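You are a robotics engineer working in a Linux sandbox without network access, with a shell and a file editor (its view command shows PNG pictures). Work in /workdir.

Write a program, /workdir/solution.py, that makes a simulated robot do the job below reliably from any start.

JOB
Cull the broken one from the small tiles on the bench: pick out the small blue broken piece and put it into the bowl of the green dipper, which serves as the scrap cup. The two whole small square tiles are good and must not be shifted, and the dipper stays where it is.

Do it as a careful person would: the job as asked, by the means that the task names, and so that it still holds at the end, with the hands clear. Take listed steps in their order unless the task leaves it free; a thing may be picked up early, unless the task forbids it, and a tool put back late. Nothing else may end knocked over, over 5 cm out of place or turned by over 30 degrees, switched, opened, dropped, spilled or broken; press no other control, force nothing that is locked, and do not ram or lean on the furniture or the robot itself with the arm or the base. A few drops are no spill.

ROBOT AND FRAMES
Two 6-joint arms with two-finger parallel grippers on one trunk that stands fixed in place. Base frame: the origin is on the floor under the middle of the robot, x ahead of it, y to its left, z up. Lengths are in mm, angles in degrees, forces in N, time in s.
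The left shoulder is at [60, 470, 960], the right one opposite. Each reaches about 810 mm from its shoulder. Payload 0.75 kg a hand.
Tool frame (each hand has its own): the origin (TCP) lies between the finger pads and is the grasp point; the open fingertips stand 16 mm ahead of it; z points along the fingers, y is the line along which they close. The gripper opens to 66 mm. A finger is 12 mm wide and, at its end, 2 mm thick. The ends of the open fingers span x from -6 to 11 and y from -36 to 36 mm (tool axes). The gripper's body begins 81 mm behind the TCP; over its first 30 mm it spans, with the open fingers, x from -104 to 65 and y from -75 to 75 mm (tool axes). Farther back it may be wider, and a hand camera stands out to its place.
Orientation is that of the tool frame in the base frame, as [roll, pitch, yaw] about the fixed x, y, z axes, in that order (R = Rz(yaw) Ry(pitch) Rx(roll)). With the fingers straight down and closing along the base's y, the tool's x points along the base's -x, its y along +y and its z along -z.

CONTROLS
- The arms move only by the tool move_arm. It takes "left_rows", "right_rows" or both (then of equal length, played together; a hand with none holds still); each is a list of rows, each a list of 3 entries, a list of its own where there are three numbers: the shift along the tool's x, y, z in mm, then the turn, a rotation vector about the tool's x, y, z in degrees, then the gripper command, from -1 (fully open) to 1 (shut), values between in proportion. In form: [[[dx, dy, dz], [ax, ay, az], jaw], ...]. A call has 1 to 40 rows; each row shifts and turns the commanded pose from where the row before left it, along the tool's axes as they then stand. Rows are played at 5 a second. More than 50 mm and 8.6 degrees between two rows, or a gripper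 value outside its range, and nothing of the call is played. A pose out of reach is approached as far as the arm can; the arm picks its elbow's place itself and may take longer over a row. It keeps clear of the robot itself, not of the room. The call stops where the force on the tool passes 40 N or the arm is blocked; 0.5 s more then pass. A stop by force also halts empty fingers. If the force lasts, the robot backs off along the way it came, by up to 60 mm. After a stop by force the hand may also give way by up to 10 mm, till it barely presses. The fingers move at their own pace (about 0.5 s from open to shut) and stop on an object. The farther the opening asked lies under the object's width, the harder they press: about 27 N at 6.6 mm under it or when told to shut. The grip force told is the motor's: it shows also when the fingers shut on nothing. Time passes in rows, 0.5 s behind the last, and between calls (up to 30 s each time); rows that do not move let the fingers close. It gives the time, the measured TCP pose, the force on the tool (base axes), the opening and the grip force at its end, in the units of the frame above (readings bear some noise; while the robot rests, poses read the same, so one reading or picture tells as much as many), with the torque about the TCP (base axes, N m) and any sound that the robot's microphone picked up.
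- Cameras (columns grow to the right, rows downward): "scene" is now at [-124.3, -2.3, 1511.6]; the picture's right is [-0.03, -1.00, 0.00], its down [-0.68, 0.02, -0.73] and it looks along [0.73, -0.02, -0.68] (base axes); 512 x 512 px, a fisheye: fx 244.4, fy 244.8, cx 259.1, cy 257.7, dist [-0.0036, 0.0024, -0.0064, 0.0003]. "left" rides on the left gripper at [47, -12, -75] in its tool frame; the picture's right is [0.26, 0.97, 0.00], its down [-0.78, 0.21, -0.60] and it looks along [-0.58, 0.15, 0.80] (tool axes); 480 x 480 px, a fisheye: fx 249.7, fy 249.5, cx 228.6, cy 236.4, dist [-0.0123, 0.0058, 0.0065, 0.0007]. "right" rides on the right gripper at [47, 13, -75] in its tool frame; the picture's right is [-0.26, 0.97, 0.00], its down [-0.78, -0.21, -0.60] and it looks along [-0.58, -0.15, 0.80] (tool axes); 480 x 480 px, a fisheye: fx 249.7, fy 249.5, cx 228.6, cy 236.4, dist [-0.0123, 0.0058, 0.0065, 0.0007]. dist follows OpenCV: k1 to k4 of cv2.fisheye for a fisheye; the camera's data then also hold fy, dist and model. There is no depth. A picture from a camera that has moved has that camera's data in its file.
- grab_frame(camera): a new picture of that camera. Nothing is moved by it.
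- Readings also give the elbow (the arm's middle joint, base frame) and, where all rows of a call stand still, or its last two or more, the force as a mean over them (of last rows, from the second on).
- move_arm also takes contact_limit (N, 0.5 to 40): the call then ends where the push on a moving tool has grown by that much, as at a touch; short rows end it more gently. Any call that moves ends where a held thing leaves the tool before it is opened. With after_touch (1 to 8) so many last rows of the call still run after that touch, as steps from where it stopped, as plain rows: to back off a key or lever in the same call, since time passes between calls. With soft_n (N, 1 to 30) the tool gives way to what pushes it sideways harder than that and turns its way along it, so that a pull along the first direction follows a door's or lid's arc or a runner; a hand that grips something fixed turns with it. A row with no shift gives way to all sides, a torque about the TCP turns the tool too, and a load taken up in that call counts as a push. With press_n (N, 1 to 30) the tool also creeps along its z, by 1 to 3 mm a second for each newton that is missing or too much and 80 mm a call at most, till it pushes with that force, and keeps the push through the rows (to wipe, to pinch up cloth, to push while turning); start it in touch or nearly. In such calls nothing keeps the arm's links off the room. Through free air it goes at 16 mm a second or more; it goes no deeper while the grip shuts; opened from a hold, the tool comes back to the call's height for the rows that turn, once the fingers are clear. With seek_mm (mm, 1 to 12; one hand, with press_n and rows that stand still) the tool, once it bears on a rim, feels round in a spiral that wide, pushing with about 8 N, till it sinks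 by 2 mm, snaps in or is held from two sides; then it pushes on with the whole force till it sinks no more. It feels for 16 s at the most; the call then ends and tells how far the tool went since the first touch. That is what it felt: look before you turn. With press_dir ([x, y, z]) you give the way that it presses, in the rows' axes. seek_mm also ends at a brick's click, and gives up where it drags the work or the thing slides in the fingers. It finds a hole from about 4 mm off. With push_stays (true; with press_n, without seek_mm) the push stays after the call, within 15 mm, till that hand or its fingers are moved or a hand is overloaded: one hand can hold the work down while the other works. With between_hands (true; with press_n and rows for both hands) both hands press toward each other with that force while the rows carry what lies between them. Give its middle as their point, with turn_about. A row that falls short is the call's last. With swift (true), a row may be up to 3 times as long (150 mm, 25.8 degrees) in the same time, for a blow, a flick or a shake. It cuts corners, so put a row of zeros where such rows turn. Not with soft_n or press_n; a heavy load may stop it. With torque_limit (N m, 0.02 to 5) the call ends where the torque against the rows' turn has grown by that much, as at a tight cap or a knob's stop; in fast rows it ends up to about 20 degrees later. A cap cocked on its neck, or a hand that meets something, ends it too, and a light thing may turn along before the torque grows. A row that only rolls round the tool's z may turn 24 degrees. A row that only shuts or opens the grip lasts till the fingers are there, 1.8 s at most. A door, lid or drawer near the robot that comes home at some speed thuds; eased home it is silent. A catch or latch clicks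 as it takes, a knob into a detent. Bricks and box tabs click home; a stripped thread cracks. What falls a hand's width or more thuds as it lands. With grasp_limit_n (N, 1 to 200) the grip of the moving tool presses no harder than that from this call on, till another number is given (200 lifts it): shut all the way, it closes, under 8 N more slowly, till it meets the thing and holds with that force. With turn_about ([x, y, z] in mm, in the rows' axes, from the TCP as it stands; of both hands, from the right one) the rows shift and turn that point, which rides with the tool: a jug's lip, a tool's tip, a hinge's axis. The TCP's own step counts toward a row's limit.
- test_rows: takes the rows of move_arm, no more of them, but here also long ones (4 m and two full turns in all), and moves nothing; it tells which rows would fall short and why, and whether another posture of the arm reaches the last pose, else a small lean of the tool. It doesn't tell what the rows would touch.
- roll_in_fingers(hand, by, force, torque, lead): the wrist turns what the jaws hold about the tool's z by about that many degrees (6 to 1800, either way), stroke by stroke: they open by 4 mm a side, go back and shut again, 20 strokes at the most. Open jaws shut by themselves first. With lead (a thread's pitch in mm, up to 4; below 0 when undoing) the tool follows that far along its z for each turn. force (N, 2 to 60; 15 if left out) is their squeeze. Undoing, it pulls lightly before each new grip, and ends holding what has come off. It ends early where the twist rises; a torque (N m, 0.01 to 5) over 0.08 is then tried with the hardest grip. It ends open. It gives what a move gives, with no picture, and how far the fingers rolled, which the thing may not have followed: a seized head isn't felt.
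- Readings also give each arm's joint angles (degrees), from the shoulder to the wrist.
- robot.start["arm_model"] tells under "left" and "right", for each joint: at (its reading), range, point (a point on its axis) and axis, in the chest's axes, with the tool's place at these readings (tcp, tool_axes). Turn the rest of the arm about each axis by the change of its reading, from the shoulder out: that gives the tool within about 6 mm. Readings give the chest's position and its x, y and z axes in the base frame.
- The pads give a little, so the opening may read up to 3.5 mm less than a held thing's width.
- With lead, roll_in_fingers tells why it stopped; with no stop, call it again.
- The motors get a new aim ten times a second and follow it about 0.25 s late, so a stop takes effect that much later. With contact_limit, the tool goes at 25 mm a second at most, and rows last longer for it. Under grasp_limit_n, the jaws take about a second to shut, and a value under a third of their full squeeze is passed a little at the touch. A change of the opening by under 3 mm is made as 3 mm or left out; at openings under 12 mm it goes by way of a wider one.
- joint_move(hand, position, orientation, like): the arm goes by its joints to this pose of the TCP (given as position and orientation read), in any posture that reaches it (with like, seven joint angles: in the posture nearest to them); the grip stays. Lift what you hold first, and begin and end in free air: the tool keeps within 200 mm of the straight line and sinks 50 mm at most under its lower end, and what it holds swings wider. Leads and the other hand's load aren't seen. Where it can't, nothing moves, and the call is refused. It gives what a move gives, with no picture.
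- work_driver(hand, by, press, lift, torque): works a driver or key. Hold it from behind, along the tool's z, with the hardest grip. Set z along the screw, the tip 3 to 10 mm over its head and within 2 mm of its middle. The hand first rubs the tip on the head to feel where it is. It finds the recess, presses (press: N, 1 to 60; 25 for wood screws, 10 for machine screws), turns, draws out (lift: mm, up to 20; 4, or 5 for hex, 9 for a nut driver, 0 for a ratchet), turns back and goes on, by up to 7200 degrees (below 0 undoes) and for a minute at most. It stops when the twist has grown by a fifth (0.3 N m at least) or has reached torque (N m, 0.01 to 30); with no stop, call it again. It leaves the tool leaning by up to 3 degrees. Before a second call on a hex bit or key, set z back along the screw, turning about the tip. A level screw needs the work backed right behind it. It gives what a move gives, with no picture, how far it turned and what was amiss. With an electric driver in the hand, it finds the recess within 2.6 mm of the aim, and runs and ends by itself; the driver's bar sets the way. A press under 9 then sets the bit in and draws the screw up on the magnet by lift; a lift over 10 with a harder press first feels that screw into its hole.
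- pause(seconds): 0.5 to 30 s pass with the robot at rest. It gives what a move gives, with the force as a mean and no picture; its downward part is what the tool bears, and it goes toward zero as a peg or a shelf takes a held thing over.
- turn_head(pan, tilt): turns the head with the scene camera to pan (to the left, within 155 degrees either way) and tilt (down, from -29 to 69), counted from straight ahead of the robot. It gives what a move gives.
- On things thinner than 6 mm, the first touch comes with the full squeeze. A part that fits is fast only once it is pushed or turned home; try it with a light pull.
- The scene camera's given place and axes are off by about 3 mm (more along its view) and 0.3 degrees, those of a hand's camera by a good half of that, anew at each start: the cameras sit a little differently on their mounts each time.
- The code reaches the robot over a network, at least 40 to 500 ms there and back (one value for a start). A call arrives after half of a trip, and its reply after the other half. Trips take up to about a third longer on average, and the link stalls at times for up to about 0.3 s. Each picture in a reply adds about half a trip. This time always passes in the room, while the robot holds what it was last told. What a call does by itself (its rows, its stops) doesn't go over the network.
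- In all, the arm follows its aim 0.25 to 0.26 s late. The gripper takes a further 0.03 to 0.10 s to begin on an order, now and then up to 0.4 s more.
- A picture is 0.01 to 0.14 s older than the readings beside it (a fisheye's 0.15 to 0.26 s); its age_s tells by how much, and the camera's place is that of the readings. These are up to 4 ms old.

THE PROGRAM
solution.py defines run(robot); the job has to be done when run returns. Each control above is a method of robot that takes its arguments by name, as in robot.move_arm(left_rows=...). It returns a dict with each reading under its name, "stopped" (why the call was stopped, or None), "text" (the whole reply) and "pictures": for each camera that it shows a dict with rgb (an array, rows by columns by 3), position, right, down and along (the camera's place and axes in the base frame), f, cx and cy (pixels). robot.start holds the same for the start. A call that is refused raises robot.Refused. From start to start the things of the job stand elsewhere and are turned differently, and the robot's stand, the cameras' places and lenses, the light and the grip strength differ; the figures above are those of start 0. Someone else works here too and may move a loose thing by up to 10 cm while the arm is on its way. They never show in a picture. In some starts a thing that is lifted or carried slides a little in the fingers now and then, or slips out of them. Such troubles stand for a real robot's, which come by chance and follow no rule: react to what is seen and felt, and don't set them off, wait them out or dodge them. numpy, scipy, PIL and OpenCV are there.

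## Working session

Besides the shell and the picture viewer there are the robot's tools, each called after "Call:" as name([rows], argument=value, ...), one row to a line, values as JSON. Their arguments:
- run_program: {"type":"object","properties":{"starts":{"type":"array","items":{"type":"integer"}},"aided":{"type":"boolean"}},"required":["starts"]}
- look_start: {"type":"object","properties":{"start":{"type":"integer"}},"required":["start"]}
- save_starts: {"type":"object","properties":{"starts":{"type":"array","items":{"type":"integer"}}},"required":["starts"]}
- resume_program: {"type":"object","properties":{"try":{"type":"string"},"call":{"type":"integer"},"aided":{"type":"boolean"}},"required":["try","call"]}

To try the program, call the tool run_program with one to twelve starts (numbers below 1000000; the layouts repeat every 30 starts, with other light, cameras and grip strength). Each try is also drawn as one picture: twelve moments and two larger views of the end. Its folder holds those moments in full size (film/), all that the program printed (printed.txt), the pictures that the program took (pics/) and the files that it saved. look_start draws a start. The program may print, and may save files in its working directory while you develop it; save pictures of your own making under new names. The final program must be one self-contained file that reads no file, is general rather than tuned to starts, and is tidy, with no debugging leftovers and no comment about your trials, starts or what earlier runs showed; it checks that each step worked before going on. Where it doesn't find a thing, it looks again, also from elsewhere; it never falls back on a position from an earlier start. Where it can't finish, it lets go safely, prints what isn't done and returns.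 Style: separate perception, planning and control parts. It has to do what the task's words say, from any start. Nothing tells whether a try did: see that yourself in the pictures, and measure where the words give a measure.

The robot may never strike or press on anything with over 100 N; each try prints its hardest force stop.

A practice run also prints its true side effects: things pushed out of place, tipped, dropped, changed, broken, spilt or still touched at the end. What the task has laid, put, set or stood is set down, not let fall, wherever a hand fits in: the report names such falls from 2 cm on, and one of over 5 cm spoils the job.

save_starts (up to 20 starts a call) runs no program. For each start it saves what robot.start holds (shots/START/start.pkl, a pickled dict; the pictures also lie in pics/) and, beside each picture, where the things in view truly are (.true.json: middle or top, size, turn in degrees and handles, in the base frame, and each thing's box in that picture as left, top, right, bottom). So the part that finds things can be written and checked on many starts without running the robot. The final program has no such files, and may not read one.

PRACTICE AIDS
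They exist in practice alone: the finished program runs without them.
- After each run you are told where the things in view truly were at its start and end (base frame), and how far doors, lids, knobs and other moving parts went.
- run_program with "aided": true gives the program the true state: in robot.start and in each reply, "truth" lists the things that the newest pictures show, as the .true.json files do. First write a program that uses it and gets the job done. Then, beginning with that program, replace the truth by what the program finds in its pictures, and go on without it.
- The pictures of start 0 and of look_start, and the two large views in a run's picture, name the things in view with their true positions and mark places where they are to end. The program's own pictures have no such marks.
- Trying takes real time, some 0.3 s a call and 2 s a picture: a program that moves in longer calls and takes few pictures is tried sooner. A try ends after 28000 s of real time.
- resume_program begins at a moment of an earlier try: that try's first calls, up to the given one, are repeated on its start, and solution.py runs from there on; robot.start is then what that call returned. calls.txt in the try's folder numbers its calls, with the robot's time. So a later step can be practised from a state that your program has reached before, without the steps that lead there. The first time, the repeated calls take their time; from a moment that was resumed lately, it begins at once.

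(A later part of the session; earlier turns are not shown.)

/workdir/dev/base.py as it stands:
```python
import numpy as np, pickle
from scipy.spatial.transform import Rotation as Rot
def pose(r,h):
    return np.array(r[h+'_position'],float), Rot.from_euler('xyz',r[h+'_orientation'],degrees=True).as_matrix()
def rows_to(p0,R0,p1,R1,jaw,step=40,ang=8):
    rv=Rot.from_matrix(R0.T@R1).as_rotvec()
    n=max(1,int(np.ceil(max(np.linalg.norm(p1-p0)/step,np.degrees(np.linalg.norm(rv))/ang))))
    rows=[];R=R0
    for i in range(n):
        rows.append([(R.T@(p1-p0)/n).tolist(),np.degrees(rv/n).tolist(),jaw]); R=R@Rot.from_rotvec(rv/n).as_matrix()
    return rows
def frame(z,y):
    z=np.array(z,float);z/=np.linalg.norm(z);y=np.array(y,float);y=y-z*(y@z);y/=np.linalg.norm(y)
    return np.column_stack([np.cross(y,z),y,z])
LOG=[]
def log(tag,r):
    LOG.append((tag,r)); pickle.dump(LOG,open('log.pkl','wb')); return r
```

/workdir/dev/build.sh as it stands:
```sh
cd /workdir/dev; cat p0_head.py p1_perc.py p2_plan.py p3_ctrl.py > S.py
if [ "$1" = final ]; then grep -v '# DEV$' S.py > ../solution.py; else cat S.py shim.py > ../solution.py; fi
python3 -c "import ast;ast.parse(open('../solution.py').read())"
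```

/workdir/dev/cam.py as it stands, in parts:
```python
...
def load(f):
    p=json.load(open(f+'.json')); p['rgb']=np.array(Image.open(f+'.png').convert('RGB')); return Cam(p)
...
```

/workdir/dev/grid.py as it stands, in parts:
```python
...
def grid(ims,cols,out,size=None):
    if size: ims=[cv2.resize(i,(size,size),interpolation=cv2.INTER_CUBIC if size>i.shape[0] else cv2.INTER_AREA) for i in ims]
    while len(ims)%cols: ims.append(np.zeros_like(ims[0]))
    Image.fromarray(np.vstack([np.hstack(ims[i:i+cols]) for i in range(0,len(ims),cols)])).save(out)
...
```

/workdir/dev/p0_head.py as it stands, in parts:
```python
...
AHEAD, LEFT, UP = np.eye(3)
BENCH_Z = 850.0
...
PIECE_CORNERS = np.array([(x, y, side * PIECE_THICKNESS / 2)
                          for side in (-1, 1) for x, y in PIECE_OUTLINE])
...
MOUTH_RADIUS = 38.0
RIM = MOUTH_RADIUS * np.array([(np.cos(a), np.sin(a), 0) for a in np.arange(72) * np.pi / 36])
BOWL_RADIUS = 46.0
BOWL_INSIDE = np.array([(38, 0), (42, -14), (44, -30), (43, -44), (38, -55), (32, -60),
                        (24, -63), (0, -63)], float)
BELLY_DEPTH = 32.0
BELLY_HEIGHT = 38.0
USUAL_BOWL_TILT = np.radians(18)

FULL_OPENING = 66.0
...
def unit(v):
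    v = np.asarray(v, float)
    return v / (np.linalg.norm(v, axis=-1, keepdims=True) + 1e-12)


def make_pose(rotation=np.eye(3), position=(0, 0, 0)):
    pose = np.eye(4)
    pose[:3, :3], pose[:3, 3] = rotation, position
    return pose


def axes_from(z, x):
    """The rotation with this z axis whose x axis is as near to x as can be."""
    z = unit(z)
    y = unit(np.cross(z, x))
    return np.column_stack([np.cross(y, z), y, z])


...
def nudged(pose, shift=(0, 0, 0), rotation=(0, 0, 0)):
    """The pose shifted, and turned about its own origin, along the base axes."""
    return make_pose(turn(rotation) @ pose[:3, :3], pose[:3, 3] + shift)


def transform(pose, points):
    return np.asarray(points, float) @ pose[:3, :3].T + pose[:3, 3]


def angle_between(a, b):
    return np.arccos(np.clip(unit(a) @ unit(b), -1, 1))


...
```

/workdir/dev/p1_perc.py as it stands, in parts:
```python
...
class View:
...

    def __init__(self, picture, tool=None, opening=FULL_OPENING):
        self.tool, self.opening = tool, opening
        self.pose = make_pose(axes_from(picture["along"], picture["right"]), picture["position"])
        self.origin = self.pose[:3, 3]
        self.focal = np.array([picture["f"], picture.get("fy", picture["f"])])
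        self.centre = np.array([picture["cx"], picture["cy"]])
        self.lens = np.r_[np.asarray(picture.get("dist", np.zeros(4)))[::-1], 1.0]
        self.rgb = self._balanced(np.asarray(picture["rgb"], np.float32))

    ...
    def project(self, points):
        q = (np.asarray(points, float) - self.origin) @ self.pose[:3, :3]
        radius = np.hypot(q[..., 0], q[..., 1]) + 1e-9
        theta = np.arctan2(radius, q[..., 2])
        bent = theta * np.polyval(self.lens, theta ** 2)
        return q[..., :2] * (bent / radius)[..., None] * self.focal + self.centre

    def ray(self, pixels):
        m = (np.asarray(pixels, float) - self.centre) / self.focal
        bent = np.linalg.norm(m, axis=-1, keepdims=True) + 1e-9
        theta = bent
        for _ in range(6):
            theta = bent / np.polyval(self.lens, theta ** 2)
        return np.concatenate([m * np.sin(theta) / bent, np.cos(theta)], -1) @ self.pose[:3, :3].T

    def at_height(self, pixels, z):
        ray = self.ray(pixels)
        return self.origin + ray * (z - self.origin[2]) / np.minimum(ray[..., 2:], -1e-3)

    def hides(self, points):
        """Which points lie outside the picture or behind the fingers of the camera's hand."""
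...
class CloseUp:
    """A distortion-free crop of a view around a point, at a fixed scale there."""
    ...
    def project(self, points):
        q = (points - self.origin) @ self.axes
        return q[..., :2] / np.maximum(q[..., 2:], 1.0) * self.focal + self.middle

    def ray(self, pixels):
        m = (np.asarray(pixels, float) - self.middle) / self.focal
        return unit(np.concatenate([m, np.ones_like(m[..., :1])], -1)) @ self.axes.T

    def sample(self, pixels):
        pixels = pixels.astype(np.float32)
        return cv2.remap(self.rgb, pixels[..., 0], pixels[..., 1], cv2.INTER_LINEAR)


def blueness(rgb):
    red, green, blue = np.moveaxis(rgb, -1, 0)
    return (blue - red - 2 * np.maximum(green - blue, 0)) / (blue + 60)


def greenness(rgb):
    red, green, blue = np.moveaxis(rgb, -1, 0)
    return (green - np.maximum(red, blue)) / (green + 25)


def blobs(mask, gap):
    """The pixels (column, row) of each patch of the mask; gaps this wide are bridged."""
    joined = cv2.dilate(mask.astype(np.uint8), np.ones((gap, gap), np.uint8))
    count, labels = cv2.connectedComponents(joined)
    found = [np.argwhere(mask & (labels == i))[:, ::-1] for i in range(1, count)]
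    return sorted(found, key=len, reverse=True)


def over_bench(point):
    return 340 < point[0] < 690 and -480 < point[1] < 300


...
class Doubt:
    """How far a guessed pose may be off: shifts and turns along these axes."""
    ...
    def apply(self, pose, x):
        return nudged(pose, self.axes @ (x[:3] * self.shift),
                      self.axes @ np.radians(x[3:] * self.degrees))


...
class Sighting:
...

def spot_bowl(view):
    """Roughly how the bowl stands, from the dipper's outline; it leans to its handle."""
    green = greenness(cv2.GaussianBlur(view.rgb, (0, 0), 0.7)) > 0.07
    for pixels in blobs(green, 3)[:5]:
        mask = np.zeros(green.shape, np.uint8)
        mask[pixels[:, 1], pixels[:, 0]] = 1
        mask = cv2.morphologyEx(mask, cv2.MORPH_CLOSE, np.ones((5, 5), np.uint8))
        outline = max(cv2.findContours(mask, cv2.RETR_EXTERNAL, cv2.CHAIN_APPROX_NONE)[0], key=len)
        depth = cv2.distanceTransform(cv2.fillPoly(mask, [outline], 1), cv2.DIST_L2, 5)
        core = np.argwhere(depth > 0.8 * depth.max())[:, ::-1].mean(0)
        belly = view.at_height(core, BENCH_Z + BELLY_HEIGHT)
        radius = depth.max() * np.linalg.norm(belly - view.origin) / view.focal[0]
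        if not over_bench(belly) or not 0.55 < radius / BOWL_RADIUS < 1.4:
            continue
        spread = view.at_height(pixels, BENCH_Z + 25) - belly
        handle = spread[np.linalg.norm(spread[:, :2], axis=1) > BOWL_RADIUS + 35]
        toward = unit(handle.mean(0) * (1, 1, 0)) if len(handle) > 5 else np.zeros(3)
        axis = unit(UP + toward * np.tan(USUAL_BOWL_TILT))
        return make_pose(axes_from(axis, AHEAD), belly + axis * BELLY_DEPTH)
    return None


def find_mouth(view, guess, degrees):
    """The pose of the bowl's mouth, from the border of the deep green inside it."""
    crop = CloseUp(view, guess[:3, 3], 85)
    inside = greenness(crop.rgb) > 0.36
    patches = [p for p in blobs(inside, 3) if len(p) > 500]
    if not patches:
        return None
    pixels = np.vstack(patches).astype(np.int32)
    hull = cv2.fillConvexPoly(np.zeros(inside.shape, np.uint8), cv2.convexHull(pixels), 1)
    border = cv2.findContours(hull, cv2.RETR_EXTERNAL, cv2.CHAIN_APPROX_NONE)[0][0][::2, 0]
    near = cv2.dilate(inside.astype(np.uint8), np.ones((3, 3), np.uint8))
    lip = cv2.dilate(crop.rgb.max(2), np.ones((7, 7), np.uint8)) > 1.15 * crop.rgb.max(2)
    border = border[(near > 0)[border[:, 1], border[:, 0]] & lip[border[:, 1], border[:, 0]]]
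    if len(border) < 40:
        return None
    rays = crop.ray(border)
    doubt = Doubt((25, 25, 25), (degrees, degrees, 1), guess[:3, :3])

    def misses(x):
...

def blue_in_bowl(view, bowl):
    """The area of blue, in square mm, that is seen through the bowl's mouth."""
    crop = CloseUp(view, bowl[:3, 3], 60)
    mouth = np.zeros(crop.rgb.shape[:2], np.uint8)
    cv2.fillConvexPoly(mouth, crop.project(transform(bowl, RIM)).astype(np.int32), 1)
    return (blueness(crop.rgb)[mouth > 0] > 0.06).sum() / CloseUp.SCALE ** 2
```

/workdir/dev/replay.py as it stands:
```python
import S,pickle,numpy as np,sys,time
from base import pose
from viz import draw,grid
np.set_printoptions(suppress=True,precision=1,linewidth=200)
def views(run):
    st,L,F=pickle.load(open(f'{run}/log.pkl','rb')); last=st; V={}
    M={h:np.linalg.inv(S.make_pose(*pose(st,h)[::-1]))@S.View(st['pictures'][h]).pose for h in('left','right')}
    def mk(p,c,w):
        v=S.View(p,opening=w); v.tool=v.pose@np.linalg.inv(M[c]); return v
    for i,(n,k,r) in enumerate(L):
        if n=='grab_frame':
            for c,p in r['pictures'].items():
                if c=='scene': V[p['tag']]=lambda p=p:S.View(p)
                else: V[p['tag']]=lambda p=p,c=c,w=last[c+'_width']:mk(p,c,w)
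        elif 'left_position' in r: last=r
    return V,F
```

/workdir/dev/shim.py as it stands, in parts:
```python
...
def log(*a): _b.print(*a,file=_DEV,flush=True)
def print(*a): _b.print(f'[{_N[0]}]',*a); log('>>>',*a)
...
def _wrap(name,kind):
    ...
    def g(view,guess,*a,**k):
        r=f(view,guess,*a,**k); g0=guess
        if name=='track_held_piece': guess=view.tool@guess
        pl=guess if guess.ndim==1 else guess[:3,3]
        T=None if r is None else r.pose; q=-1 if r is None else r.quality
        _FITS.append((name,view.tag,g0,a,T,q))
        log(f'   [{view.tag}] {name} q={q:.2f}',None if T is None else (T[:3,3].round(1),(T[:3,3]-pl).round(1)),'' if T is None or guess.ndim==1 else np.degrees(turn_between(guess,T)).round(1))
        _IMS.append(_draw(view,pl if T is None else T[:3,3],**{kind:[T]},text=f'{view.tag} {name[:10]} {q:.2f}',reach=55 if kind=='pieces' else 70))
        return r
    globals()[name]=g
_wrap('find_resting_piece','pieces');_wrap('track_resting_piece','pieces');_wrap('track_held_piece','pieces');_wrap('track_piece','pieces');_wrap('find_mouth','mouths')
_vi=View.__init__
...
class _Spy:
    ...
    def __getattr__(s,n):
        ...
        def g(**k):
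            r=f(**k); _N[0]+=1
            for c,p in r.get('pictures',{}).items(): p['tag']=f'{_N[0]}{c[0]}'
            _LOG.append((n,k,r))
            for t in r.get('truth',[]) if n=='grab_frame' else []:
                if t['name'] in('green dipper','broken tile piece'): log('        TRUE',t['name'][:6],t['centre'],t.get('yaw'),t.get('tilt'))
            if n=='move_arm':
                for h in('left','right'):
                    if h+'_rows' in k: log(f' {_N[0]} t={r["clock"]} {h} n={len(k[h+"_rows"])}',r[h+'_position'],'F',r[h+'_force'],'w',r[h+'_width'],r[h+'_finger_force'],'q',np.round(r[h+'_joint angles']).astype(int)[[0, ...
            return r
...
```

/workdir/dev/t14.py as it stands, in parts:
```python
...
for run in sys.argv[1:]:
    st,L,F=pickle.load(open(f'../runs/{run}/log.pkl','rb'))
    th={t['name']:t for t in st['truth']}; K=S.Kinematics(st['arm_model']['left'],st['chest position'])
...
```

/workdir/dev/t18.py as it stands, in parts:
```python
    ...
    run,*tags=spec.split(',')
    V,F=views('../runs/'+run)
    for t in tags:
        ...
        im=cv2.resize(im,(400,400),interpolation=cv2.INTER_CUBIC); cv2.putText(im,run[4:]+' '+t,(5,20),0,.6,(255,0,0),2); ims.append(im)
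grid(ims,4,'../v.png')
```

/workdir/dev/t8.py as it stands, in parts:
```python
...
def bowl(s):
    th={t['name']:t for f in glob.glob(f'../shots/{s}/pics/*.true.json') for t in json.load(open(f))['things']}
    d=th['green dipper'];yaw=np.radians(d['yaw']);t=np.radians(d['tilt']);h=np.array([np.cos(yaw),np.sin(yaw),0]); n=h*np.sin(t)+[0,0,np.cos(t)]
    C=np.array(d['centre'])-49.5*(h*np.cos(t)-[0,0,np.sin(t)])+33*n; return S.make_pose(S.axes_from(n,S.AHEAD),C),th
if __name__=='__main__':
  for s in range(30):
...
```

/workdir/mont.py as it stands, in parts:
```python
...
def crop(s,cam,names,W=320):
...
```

View /workdir/v.png

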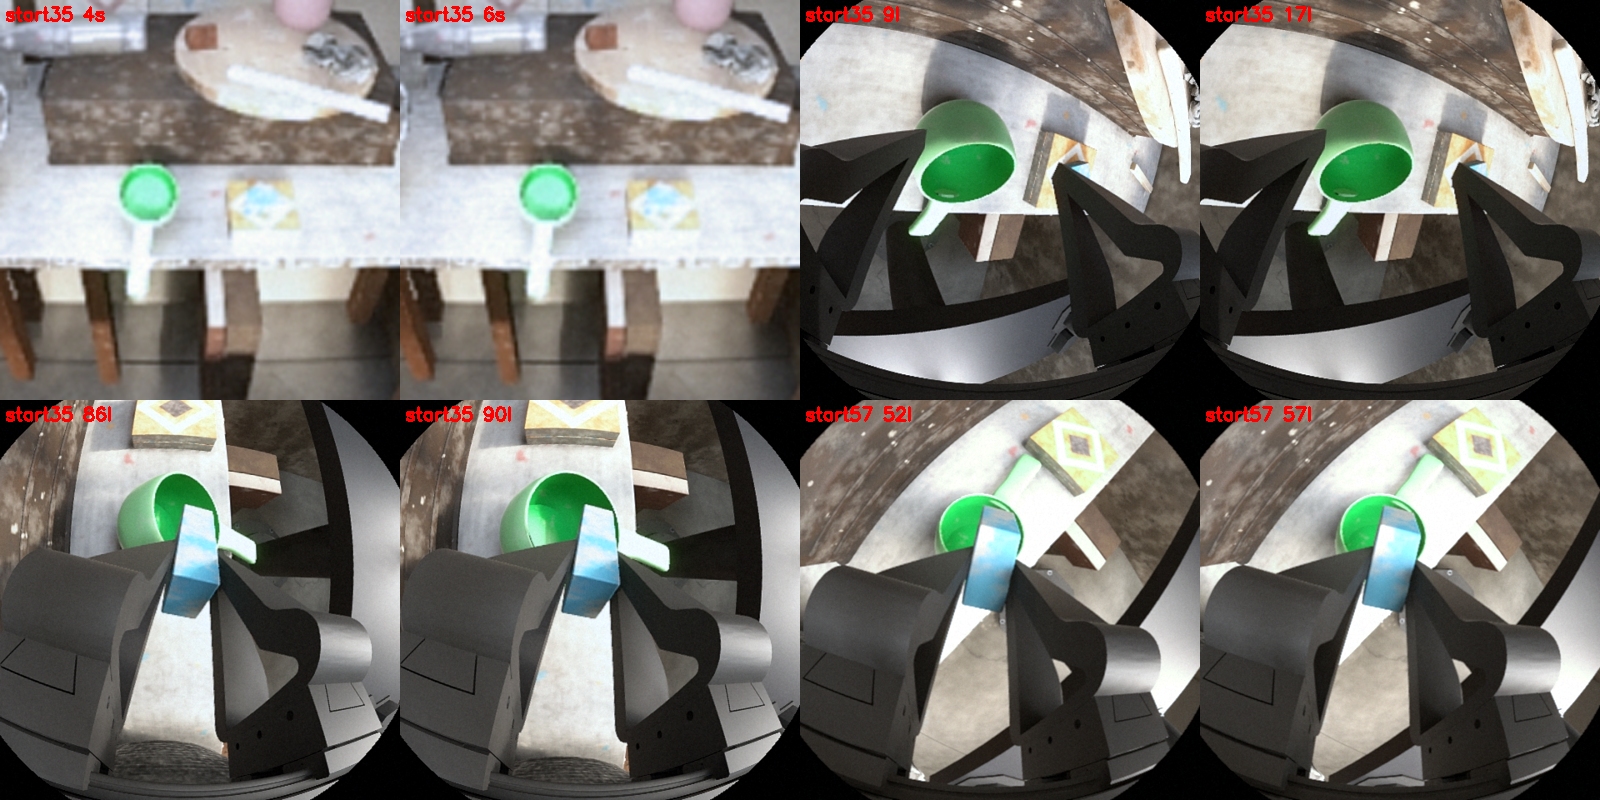

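```bash
cd /workdir/dev; cp p1_perc.py old_p1.py; python3 - <<'E'
s=open('p0_head.py').read()
s=s.replace('''RIM = MOUTH_RADIUS * np.array([(np.cos(a), np.sin(a), 0) for a in np.arange(72) * np.pi / 36])
BOWL_RADIUS = 46.0
''','''CIRCLE = np.array([(np.cos(a), np.sin(a), 0) for a in np.arange(72) * np.pi / 36])
RIM = MOUTH_RADIUS * CIRCLE
BOWL_RADIUS = 46.0
BOWL_OUTSIDE = np.vstack([CIRCLE[::2] * radius + UP * z for radius, z in (
    (40, 0), (44, -14), (46, -30), (45, -44), (40, -56), (34, -62), (24, -66))])
''')
open('p0_head.py','w').write(s)
s=open('p1_perc.py').read()
a=s.index('def find_mouth'); b=s.index('def blue_in_bowl')
new='''class BowlFitter:
    """Fits the bowl to a close-up: its rim to the deep green inside, its belly to the pale outside."""

    DIRECTIONS = CIRCLE[:, :2]

    def __init__(self, view, place, piece):
        self.view, self.piece = view, piece
        self.crop = CloseUp(view, place, 95)
        self.green = greenness(self.crop.rgb)
        self.rim = self._border(0.36, 0.12)
        self.outline = self._border(0.07, 0.05)

    def _border(self, level, drop):
        """Pixels where the green ends in a clear step that neither finger nor piece makes."""
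        patches = [p for p in blobs(self.green > level, 3) if len(p) > 400]
        if not patches:
            return np.zeros((0, 2))
        mask = np.zeros(self.green.shape, np.uint8)
        mask[tuple(np.vstack(patches).T[::-1])] = 1
        contours = cv2.findContours(mask, cv2.RETR_EXTERNAL, cv2.CHAIN_APPROX_NONE)[0]
        pixels = np.vstack([contour[::2, 0] for contour in contours])
        slope_y, slope_x = np.gradient(cv2.GaussianBlur(mask.astype(np.float32), (0, 0), 3))
        normal = -unit(np.stack([slope_x, slope_y], -1)[pixels[:, 1], pixels[:, 0]])
        offsets = np.arange(-5, 5.1, 0.5)
        colour = self.crop.sample(pixels[:, None] + normal[:, None] * offsets[:, None])
        green = greenness(colour)
        fall = green[:, :-8] - green[:, 8:]
        edge = pixels + normal * offsets[4:-4][fall.argmax(1), None]
        step = colour[:, -4] - colour[:, 3]
        clear = (fall.max(1) > drop) & (blueness(colour[:, -1]) < 0.08) & ~self._covered(edge + 3 * normal)
        # Beyond the rim comes the pale lip; beyond the outline, no more green.
        clear &= step[:, 0] > 8 if level > 0.2 else green[:, -1] < level
        return edge[clear]

    def _covered(self, pixels):
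        covered = self.view.hides(self.crop.origin + self.crop.ray(pixels) * self.crop.focal / CloseUp.SCALE)
        if self.piece is not None:
            covered |= self._beyond(pixels, transform(self.piece, PIECE_CORNERS)) < 4
        return covered

    def _beyond(self, pixels, points):
        """How far each pixel lies outside the convex picture of these points."""
        extent = (self.crop.project(points) @ self.DIRECTIONS.T).max(0)
        return (pixels @ self.DIRECTIONS.T - extent).max(1)

    def _misses(self, pose):
        return (self._beyond(self.rim, transform(pose, RIM)),
                self._beyond(self.outline, transform(pose, BOWL_OUTSIDE)))

    def fit(self, guess, doubt):
        if len(self.rim) < 30:
            return None

        def residuals(x, tolerance):
            miss = np.concatenate(self._misses(doubt.apply(guess, x)))
            return np.r_[0.4 * np.sign(miss) * np.sqrt(np.log1p((miss / tolerance) ** 2)), x]

        def settle(x):
            for tolerance in (8, 3, 1.5):
                result = least_squares(residuals, x, args=(tolerance,), method="lm", max_nfev=120)
                x = result.x
            return result

        seen = self.crop.origin + self.crop.ray(self.rim.mean(0)) * self.crop.focal / CloseUp.SCALE
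        starts = [np.zeros(6), np.r_[(seen - guess[:3, 3]) @ doubt.axes / doubt.shift, 0, 0, 0]]
        pose = doubt.apply(guess, min(map(settle, starts), key=lambda result: result.cost).x)
        matched = self.rim[np.abs(self._misses(pose)[0]) < 2] - self.crop.project(pose[:3, 3])
        sectors = np.unique(np.arctan2(matched[:, 1], matched[:, 0]) // (np.pi / 12))
        return Sighting(pose, len(sectors) / 24)


def find_bowl(view, guess, shift, degrees, piece=None):
    """The pose of the bowl, known to within about so many mm and degrees; a held piece may hide part."""
    doubt = Doubt(np.ones(3) * shift, (degrees, degrees, 1), guess[:3, :3])
    return BowlFitter(view, guess[:3, 3], piece).fit(guess, doubt)


'''
open('p1_perc.py','w').write(s[:a]+new+s[b:])
E
sed -i "s/_wrap('find_mouth','mouths')/_wrap('find_bowl','mouths')/" shim.py; sh build.sh
cat > t19.py <<'E'
from replay import *
import cv2,os,glob
def truebowl(d):
    yaw=np.radians(d['yaw']);t=np.radians(d['tilt']);h=np.array([np.cos(yaw),np.sin(yaw),0]); n=h*np.sin(t)+[0,0,np.cos(t)]
    return S.make_pose(S.axes_from(n,S.AHEAD),np.array(d['centre'])-49.5*(h*np.cos(t)-[0,0,np.sin(t)])+33*n)
def cases(runs):
    for run in runs:
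        V,F=views('../runs/'+run); st,L,_=pickle.load(open(f'../runs/{run}/log.pkl','rb'))
        held={t:T for n,t,g,a,T,q in F if n=='track_held_piece'}
        for name,tag,guess,a,T,q in F:
            if name not in('find_mouth','find_bowl'): continue
            th={t['name']:t for t in L[int(tag[:-1])-1][2].get('truth',[])}
            if 'green dipper' not in th: continue
            yield run,tag,V[tag](),truebowl(th['green dipper']),held.get(tag),th.get('broken tile piece'),T
def show(v,f,T,text):
    im=(255*np.clip(f.crop.rgb/255,0,1)**.8).astype(np.uint8)
    for p in f.rim: cv2.circle(im,tuple(p.round().astype(int)),1,(255,0,0),-1)
    for p in f.outline: cv2.circle(im,tuple(p.round().astype(int)),1,(0,0,255),-1)
    if T is not None:
        for X,c in((S.RIM,(255,0,255)),(S.BOWL_OUTSIDE,(255,200,0))):
            cv2.polylines(im,[cv2.convexHull((f.crop.project(S.transform(T,X))*16).astype(np.int32))],True,c,1,cv2.LINE_AA,4)
    cv2.putText(im,text,(3,18),0,.6,(255,0,0),2); return im[30:-30,30:-30] if 0 else im
if __name__=='__main__':
    ims=[]; rng=np.random.default_rng(0); E=[]
    for i,(run,tag,v,B,P,tp,old) in enumerate(cases(sorted(os.path.basename(r) for r in glob.glob(sys.argv[1])))):
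        off=P[:3,3]-tp['centre'] if P is not None and tp else np.zeros(3)
        g=S.make_pose(S.axes_from(S.UP,S.AHEAD),B[:3,3]+off+rng.normal(0,12,3))
        t0=time.time(); f=S.BowlFitter(v,g[:3,3],P); r=f.fit(g,S.Doubt(np.ones(3)*25,(15,15,1),g[:3,:3]))
        if r is None: print(run,tag,None); ims.append(show(v,f,None,run[-2:]+' '+tag)); continue
        e=r.pose[:3,3]-B[:3,3]-off; a=np.degrees(S.angle_between(r.pose[:3,2],B[:3,2]))
        if P is not None:
            E.append(np.r_[e,a,r.quality]); print(run[4:],tag,e,'tilt %.0f q %.2f t %.1f'%(a,r.quality,time.time()-t0),'old',old[:3,3]-B[:3,3]-off,round(np.degrees(S.angle_between(old[:3,2],B[:3,2]))))
        if i%4==0 or r.quality<.45: ims.append(show(v,f,r.pose,run[-2:]+' '+tag))
    print(np.mean(E,0),np.std(E,0)); grid(ims[:20],5,'../v.png')
E
python3 t19.py '../runs/008*'
```

```text
start30 66l [ 7.1  4.  -5.7] tilt 9 q 0.33 t 0.1 old [ 7.7  1.7 -4.2] 7
start30 71l [ 7.3 -1.  -5.1] tilt 6 q 0.67 t 0.1 old [ 6.1 -0.9 -4.1] 5
start30 74l [2.9 3.7 0.7] tilt 15 q 0.54 t 0.1 old [ 5.2 -1.1  0.4] 5
start30 78l [ 6.8 -1.8 -2.3] tilt 6 q 0.58 t 0.2 old [ 5.4 -1.9 -1.2] 6
start31 56l [ 1.8  3.  -6.4] tilt 9 q 0.62 t 0.3 old [ 0.7  4.9 -9.7] 36
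start31 61l [ 2.2  3.8 -3.4] tilt 7 q 0.38 t 0.3 old [ 3.8  7.  -1.8] 34
start31 64l [-0.9  2.5 -3.7] tilt 4 q 0.42 t 0.5 old [ 2.   6.6 -2. ] 32
start31 68l [ 3.1  4.7 -3.6] tilt 13 q 0.38 t 0.3 old [ 3.4  5.7 -1.3] 22
start31 72l [ 2.6  5.7 -3.8] tilt 12 q 0.17 t 0.5 old [ 4.4  6.9 -1.6] 23
start32 61l [ 1.2 -0.6 -8. ] tilt 19 q 0.79 t 0.2 old [ 1.8  1.4 -5.2] 5
start32 66l [-3.2 -2.1  6.2] tilt 45 q 0.50 t 0.3 old [ 3.2 -3.3 -7.9] 4
start32 70l [-1.6 -3.8  2.1] tilt 44 q 0.54 t 0.2 old [ 4.  -2.9 -6.9] 5
start32 74l [-5.1 -3.4  7.2] tilt 51 q 0.46 t 0.2 old [ 3.7 -3.1 -8.1] 5
start32 76l [ 3.1 -4.2 -9.7] tilt 14 q 0.42 t 0.2 old [ 2.7 -3.6 -8.5] 5
start35 75l [ 7.2  0.8 -2. ] tilt 72 q 0.75 t 0.5 old [ 6.9  0.5 -3. ] 74
start35 80l [ 0.6 -5.2 -6.6] tilt 13 q 0.71 t 0.3 old [16.7  3.5  1.3] 80
start35 83l [-0.3 -4.5 -6.6] tilt 12 q 0.75 t 0.2 old [ 7.  -2.5 -9.8] 100
start35 86l [ 0.2 -3.6 -7.5] tilt 11 q 0.75 t 0.6 old [ 8.2  1.4 -3.7] 97
start35 96l [-10.4  17.9  11.6] tilt 40 q 0.58 t 0.9 old [ -5.8 -12.  -41.9] 29
start35 101l [-1.  -6.6  0.9] tilt 11 q 0.75 t 0.5 old [-1.  -7.2  1.4] 16
start35 105l [10.1  2.8  3.6] tilt 25 q 0.17 t 0.5 old [ 0.8 -3.5  1.6] 15
start35 109l [10.1  3.8  3.4] tilt 27 q 0.17 t 0.4 old [ 0.3 -3.4  1.4] 16
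start35 113l [11.   3.4  1.6] tilt 26 q 0.17 t 0.3 old [ 0.7 -3.7  0.8] 16
start35 115l [ 1.3 -4.1 -1.2] tilt 10 q 0.42 t 0.3 old [ 0.5 -3.8  0.5] 16
start35 118l [ 3.  -7.1 -5.9] tilt 10 q 0.50 t 0.2 old [ 3.1 -6.7 -5.6] 16
start44 45l [-9.6  5.9 -1.2] tilt 73 q 0.79 t 0.6 old [-2.8  2.4 -1.7] 7
start44 50l [-0.8  2.3 -3.1] tilt 5 q 0.75 t 0.3 old [-0.7  2.5 -1.7] 7
start44 54l [-0.5  3.3 -3.5] tilt 6 q 0.75 t 0.3 old [-0.5  3.5 -1.2] 7
start44 57l [-8.9  5.6 -3.7] tilt 62 q 0.75 t 0.3 old [ 0.1  2.9 -1.4] 7
start44 61l [-10.1   5.6  -1.1] tilt 65 q 0.67 t 0.3 old [ 1.9  2.5 -2.4] 6
start47 57l [ 0.1 -8.6 -4.1] tilt 7 q 0.79 t 0.1 old [ 0.8 -7.8 -4.1] 3
start47 61l [ 2.2 -8.5 -8.1] tilt 9 q 0.67 t 0.1 old [ 2.5 -7.4 -7.2] 2
start47 65l [ 2.6 -5.8 -7.7] tilt 6 q 0.58 t 0.1 old [ 3.  -5.4 -8. ] 2
start47 67l [ 2.1 -6.8 -7.4] tilt 9 q 0.58 t 0.1 old [ 2.8 -5.7 -7.5] 2
start47 71l [ 2.  -3.1 -7. ] tilt 5 q 0.54 t 0.1 old [ 2.5 -3.  -7.4] 2
start47 75l [ 2.2 -4.8 -8.9] tilt 10 q 0.54 t 0.1 old [ 3.  -3.4 -8. ] 2
start53 60l [-2.7  4.6 -1.9] tilt 57 q 0.83 t 0.2 old [ 3.7  5.1 -1.8] 4
start53 63l [-5.6  2.9 -1.9] tilt 59 q 0.79 t 0.2 old [ 2.4  4.7 -1.9] 4
start53 67l [-7.8 -0.  -6.9] tilt 59 q 0.58 t 0.2 old [ 0.8  4.4 -1.7] 3
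start53 71l [-7.6  0.9 -2.6] tilt 56 q 0.71 t 0.2 old [ 1.4  3.9 -1.2] 3
start53 75l [-2.   1.6 -6.4] tilt 24 q 0.46 t 0.2 old [-0.   3.2 -2.4] 3
start57 62l [ 5.  -0.1 -7.2] tilt 3 q 0.62 t 0.1 old [ 3.4 -0.4 -7.7] 1
start57 66l [ 3.9  0.3 -5.7] tilt 5 q 0.54 t 0.2 old [ 3.5 -0.5 -3.6] 3
start57 70l [ 2.6  1.4 -4.3] tilt 12 q 0.50 t 0.2 old [ 3.8 -2.3 -3.8] 3
start57 74l [ 3.2 -1.  -2. ] tilt 3 q 0.50 t 0.2 old [ 3.7 -2.8 -2.2] 3
[ 0.6  0.1 -3.1 23.3  0.6] [ 5.2  4.9  4.5 21.6  0.2]
```

View /workdir/v.png

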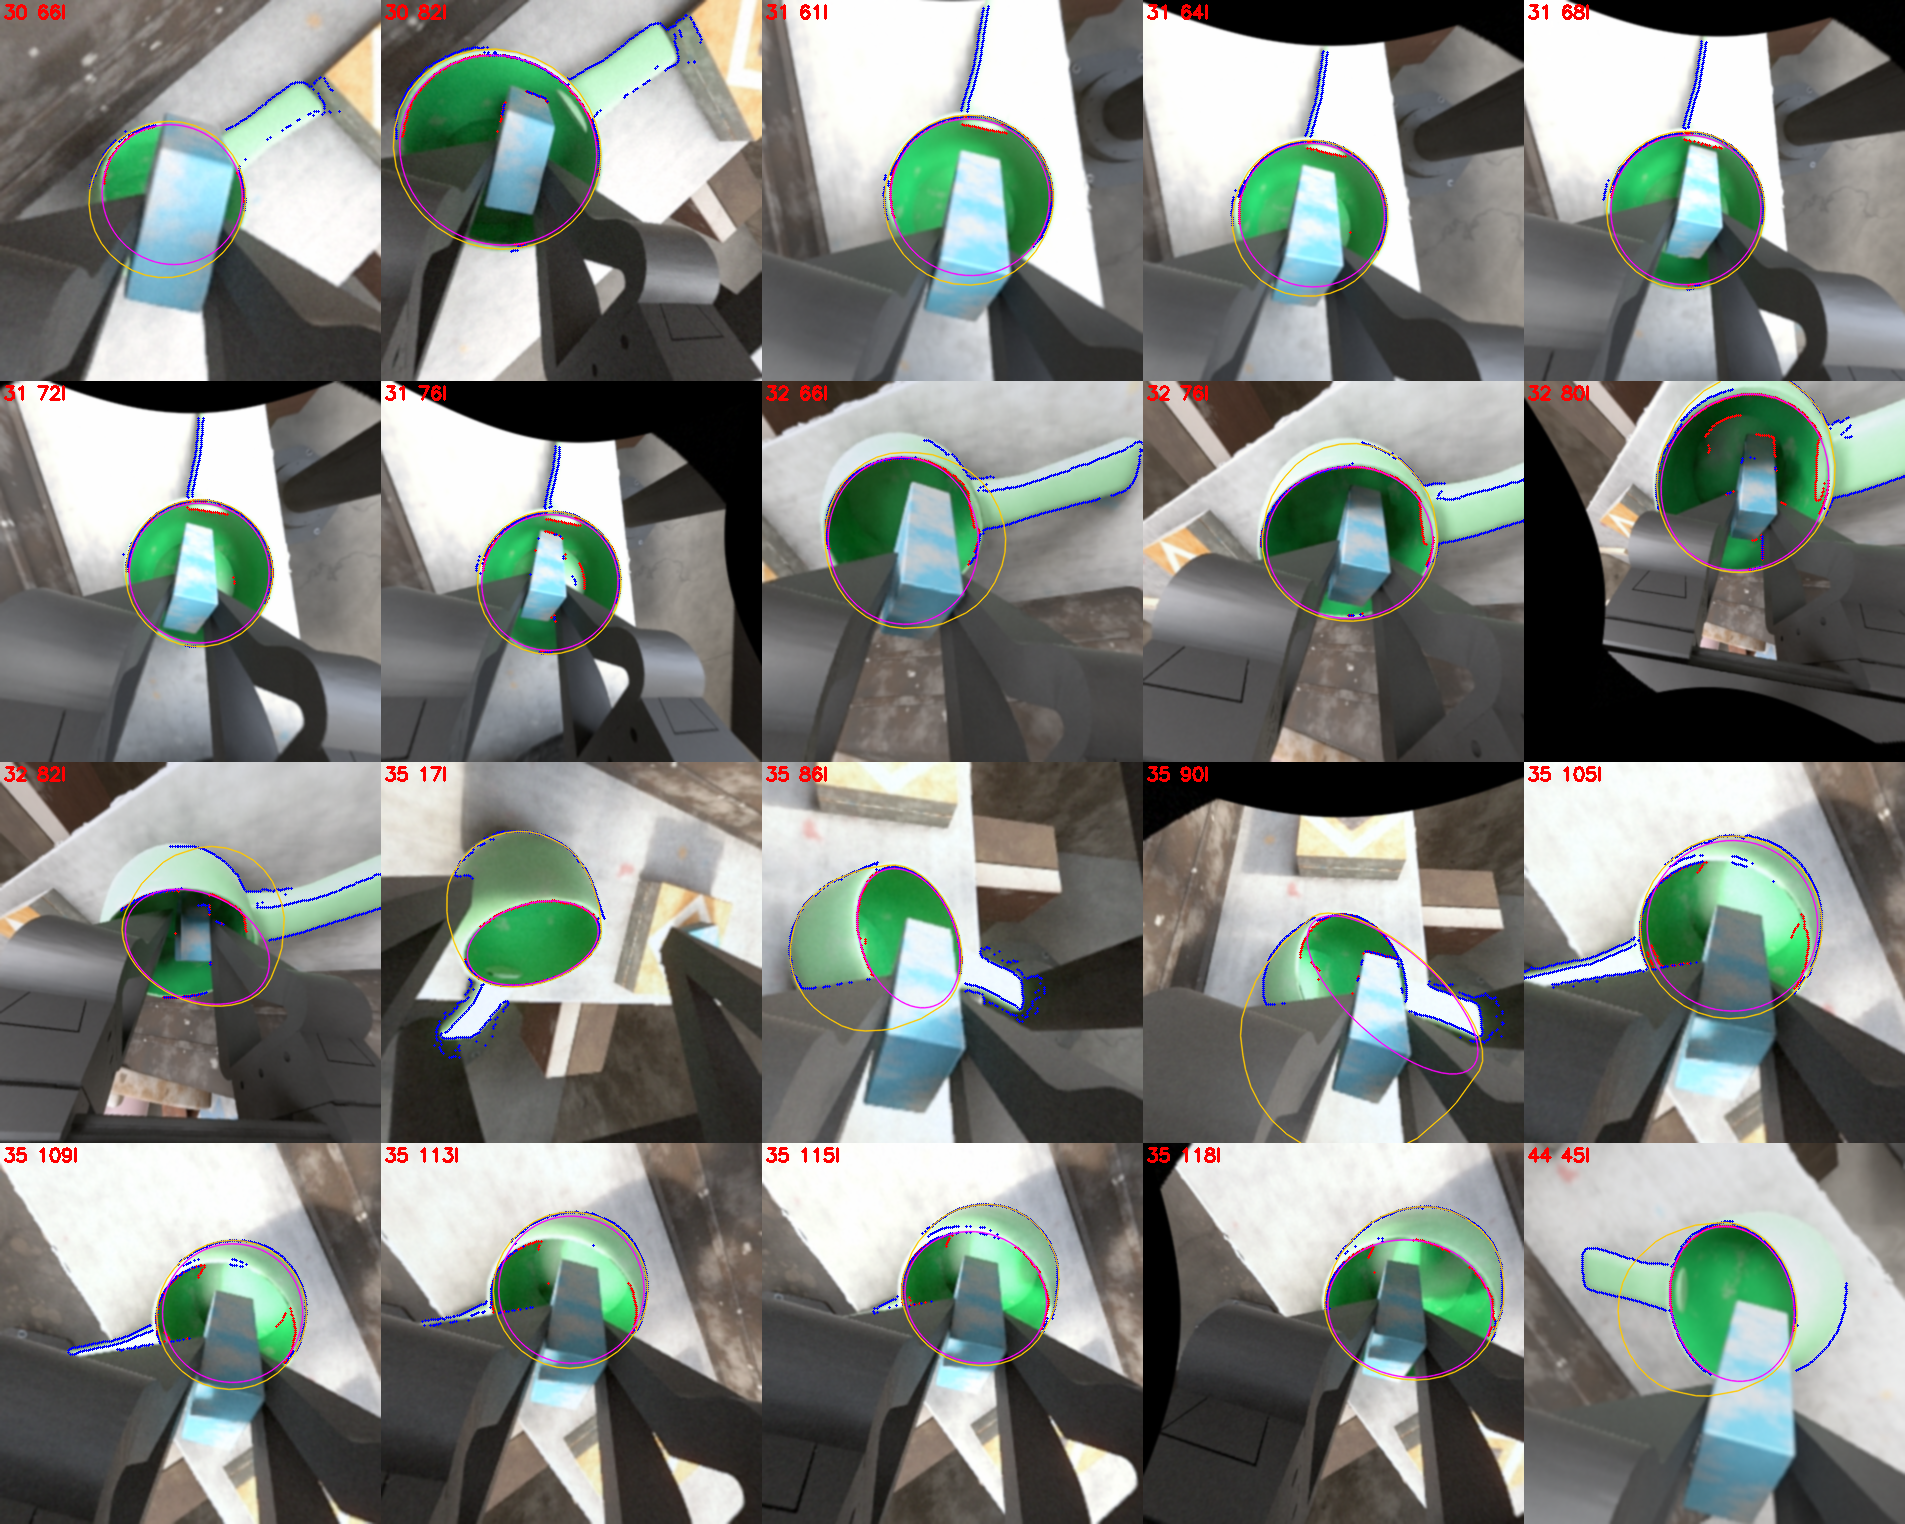

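```bash
cd /workdir/dev; python3 - <<'E'
s=open('p0_head.py').read()
a=s.index('BOWL_OUTSIDE'); b=s.index('BOWL_INSIDE')
s=s[:a]+s[b:]
s=s.replace("USUAL_BOWL_TILT = np.radians(18)\n","")
open('p0_head.py','w').write(s)
s=open('p1_perc.py').read()
a=s.index('def spot_bowl'); b=s.index('def blue_in_bowl')
new='''def spot_bowl(view):
    """Roughly where the bowl's mouth is: over the thickest part of a green patch of its size."""
    green = greenness(cv2.GaussianBlur(view.rgb, (0, 0), 0.7)) > 0.07
    for pixels in blobs(green, 3)[:5]:
        mask = np.zeros(green.shape, np.uint8)
        mask[pixels[:, 1], pixels[:, 0]] = 1
        mask = cv2.morphologyEx(mask, cv2.MORPH_CLOSE, np.ones((5, 5), np.uint8))
        outline = max(cv2.findContours(mask, cv2.RETR_EXTERNAL, cv2.CHAIN_APPROX_NONE)[0], key=len)
        depth = cv2.distanceTransform(cv2.fillPoly(mask, [outline], 1), cv2.DIST_L2, 5)
        core = np.argwhere(depth > 0.8 * depth.max())[:, ::-1].mean(0)
        belly = view.at_height(core, BENCH_Z + BELLY_HEIGHT + 10)
        radius = depth.max() * np.linalg.norm(belly - view.origin) / view.focal[0]
        if over_bench(belly) and 0.35 < radius / BOWL_RADIUS < 1.4:
            return belly + UP * (BELLY_DEPTH - 10)
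    return None


class Rim:
    """The bowl's rim in one view: where the green of the inside ends at the pale lip."""

    def __init__(self, view, place):
        self.view = view
        self.crop = CloseUp(view, place, 95)
        found = np.vstack([self._border(level) for level in (0.2, 0.36, 0.5)])
        found = found[np.unique(found[:, :2] // 2.5, axis=0, return_index=True)[1]]
        # The bowl's outside is never as deep a green as most of its inside.
        self.pixels, self.weights = found[:, :2], np.clip((found[:, 2] - 0.15) / 0.25, 0.2, 1)

    def _border(self, level):
        """Column, row and inner greenness of each clear step on the border of this much green."""
        green = greenness(self.crop.rgb)
        mask = np.zeros(green.shape, np.uint8)
        for patch in blobs(green > level, 3):
            mask[patch[:, 1], patch[:, 0]] = len(patch) > 300
        contours = cv2.findContours(mask, cv2.RETR_EXTERNAL, cv2.CHAIN_APPROX_NONE)[0]
        if not contours:
            return np.zeros((0, 3))
        pixels = np.vstack(contours)[:, 0]
        slope_y, slope_x = np.gradient(cv2.GaussianBlur(mask.astype(np.float32), (0, 0), 3))
        normal = -unit(np.stack([slope_x, slope_y], -1)[pixels[:, 1], pixels[:, 0]])
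        offsets = np.arange(-6, 6.1, 0.5)
        colour = self.crop.sample(pixels[:, None] + normal[:, None] * offsets[:, None])
        green = greenness(colour)
        each, at = np.arange(len(pixels)), (green[:, :-8] - green[:, 8:]).argmax(1)
        inner, outer = colour[each, at], colour[each, at + 8]
        edge = pixels + normal * offsets[at + 4, None]
        clear = (greenness(inner) - greenness(outer) > 0.04 + 0.15 * greenness(inner))
        clear &= (outer[:, 0] > inner[:, 0] + 8) & (blueness(outer) < 0.08) & ~self._covered(edge + 3 * normal)
        return np.column_stack([edge, greenness(inner)])[clear]

    def _covered(self, pixels):
        covered = self.view.hides(self.crop.point(pixels))
        if self.view.held is not None:
            covered |= self._beyond(pixels, transform(self.view.tool @ self.view.held, PIECE_CORNERS)) < 4
        return covered

    def _beyond(self, pixels, points):
        """How far each pixel lies outside the convex picture of these points."""
        extent = (self.crop.project(points) @ CIRCLE.T[:2]).max(0)
        return (pixels @ CIRCLE.T[:2] - extent).max(1)

    def misses(self, bowl):
        return self._beyond(self.pixels, transform(bowl, RIM))

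    def middle(self):
        return self.crop.point(np.average(self.pixels, 0, self.weights ** 3))

    def share_matched(self, bowl):
        matched = self.pixels[np.abs(self.misses(bowl)) < 2] - self.crop.project(bowl[:3, 3])
        return len(np.unique(np.arctan2(matched[:, 1], matched[:, 0]) // (np.pi / 12))) / 24


def find_bowl(views, guess, shift, degrees):
    """The bowl's pose, known to within about so many mm and degrees.

    One view leaves two mirrored tilts open; several views share the tilt and settle it.
    """
    rims = [Rim(view, guess[:3, 3]) for view in views]
    if min(len(rim.pixels) for rim in rims) < 25:
        return None
    doubt = Doubt(np.ones(3) * shift, (degrees, degrees, 0), guess[:3, :3])

    def poses(x):
        return [doubt.apply(guess, np.r_[place, x[:2], 0]) for place in x[2:].reshape(-1, 3)]

    def residuals(x, tolerance):
        parts = [x]
        for rim, pose in zip(rims, poses(x)):
            miss = rim.misses(pose)
            parts.append(0.35 * rim.weights * np.sign(miss) * np.sqrt(np.log1p((miss / tolerance) ** 2)))
        return np.concatenate(parts)

    def settle(x):
        for tolerance in (8, 3, 1.5):
            result = least_squares(residuals, x, args=(tolerance,), method="lm", max_nfev=25 * len(x))
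            x = result.x
        return result

    seen = np.concatenate([(rim.middle() - guess[:3, 3]) @ doubt.axes / shift for rim in rims])
    tilts = [(0, 0)] if len(views) == 1 else CIRCLE[::18, :2]
    starts = [np.zeros(2 + len(seen))] + [np.r_[tilt, seen] for tilt in tilts]
    found = poses(min(map(settle, starts), key=lambda result: result.cost).x)
    place = np.mean([pose[:3, 3] for pose in found], axis=0)
    return Sighting(make_pose(found[0][:3, :3], place), min(map(Rim.share_matched, rims, found)))


'''
s=s[:a]+new+s[b:]
s=s.replace('''    def __init__(self, picture, tool=None, opening=FULL_OPENING):
        self.tool, self.opening = tool, opening
''','''    def __init__(self, picture, opening=FULL_OPENING, held=None):
        # Of a hand's camera: the tool's pose, its opening, and the piece's pose in it.
        self.tool, self.opening, self.held = None, opening, held
''')
s=s.replace('''    def sample(self, pixels):''','''    def point(self, pixels):
        """The points seen at these pixels, taken to be as far off as the target."""
        return self.origin + self.ray(pixels) * self.focal / self.SCALE

    def sample(self, pixels):''')
open('p1_perc.py','w').write(s)
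E
sh build.sh
python3 - <<'E'
s=open('/workdir/dev/t19.py').read()
a=s.index('def show')
s=s[:a]+'''def show(f,T,text):
    im=(255*np.clip(f.crop.rgb/255,0,1)**.8).astype(np.uint8)
    for p,w in zip(f.pixels,f.weights): cv2.circle(im,tuple(p.round().astype(int)),1,(255,0,0) if w>.6 else (0,0,255),-1)
    if T is not None: cv2.polylines(im,[(f.crop.project(S.transform(T,S.RIM))*16).astype(np.int32)],True,(255,255,0),1,cv2.LINE_AA,4)
    im=im[40:-40,40:-40].copy(); cv2.putText(im,text,(3,18),0,.6,(255,0,0),2); return im
if __name__=='__main__':
    ims=[]; rng=np.random.default_rng(0); E=[]
    for i,(run,tag,v,B,P,tp,old) in enumerate(cases(sorted(os.path.basename(r) for r in glob.glob(sys.argv[1])))):
        if P is not None: v.held=np.linalg.inv(v.tool)@P
        off=P[:3,3]-tp['centre'] if P is not None and tp else np.zeros(3)
        g=S.nudged(B,off+rng.normal(0,8,3),rng.normal(0,.05,3))
        t0=time.time(); r=S.find_bowl([v],g,15,3); f=S.Rim(v,g[:3,3])
        if r is None: print(run,tag,None); ims.append(show(f,None,run[-2:]+' '+tag)); continue
        e=r.pose[:3,3]-B[:3,3]-off; a=np.degrees(S.angle_between(r.pose[:3,2],B[:3,2]))
        if P is not None:
            E.append(np.r_[e,a,r.quality]); print(run[-2:],tag,e,'t%.0f q%.2f'%(a,r.quality),end=' | ' if len(E)%3 else '\\n')
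        if r.quality<.5: ims.append(show(f,r.pose,run[-2:]+' '+tag+' %.2f'%r.quality))
    print(np.mean(E,0),np.std(E,0),len(ims)); grid(ims[:18],6,'../v.png')
'''
open('/workdir/dev/t19.py','w').write(s)
E
python3 t19.py '../runs/008*'
```

```text
30 66l [5.8 2.9 0.6] t1 q0.33 | 30 71l [ 4.2  0.7 -1.8] t2 q0.62 | 30 74l [3.1 0.4 3.2] t1 q0.62
30 78l [ 4.  -2.1  0.8] t4 q0.67 | 31 56l [ 1.2  1.  -1.2] t5 q0.83 | 31 61l [ 1.5  2.  -1.2] t3 q0.71
31 64l [-2.1  0.7 -1.5] t4 q0.67 | 31 68l [ 0.2  1.9 -1.9] t2 q0.67 | 31 72l [ 1.2  3.9 -0.7] t6 q0.67
32 61l [ 1.6  2.1 -4.3] t3 q0.83 | 32 66l [ 2.6 -2.2 -5.9] t4 q0.58 | 32 70l [ 3.5 -1.9 -4.8] t6 q0.62
32 74l [ 3.  -2.4 -7.1] t3 q0.58 | 32 76l [ 2.1 -3.1 -7.4] t3 q0.54 | 35 75l [ 1.2 -1.1 -1.4] t9 q0.88
35 80l [2.8 1.8 3.6] t5 q0.62 | 35 83l [ 1.1 -0.8  0.9] t8 q0.75 | 35 86l [ 0.6 -1.6 -2.9] t9 q0.75
35 96l [-0.4 -3.5  0.7] t7 q0.50 | 35 101l [-2.6 -4.7  1.3] t3 q0.71 | 35 105l [-1.1 -3.1  3.8] t6 q0.62
35 109l [-4.1 -3.2  6.8] t5 q0.46 | 35 113l [-3.3 -3.6  7.2] t2 q0.50 | 35 115l [-2.  -3.7  4.1] t4 q0.54
35 118l [-0.  -6.8 -1.6] t4 q0.50 | 44 45l [-3.4  3.   1.8] t6 q0.83 | 44 50l [-1.   2.5 -1. ] t6 q0.75
44 54l [-0.7  3.6  0.5] t5 q0.75 | 44 57l [-0.1  2.7 -2.4] t5 q0.71 | 44 61l [ 1.9  2.1 -2.6] t2 q0.58
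47 57l [ 0.7 -7.5 -3.4] t3 q0.83 | 47 61l [ 2.2 -7.6 -6.6] t4 q0.67 | 47 65l [ 2.3 -3.4 -4.7] t10 q0.54
47 67l [ 2.5 -5.9 -7.3] t1 q0.58 | 47 71l [ 2.  -3.1 -7.2] t2 q0.50 | 47 75l [ 2.5 -3.3 -7.3] t3 q0.54
53 60l [3.3 5.2 0.1] t4 q0.83 | 53 63l [2.3 4.6 0.5] t2 q0.75 | 53 67l [0.4 4.1 0.8] t1 q0.62
53 71l [ 1.1  3.8 -0. ] t3 q0.62 | 53 75l [0.2 2.9 0.4] t1 q0.58 | 57 62l [ 3.5  0.2 -1.5] t1 q0.71
57 66l [ 1.8 -0.5  0.3] t3 q0.62 | 57 70l [ 3.6 -2.8 -2.2] t3 q0.62 | 57 74l [ 3.9 -2.3 -0.9] t4 q0.58
[ 1.2 -0.6 -1.2  4.   0.6] [2.2 3.3 3.5 2.2 0.1] 4
```

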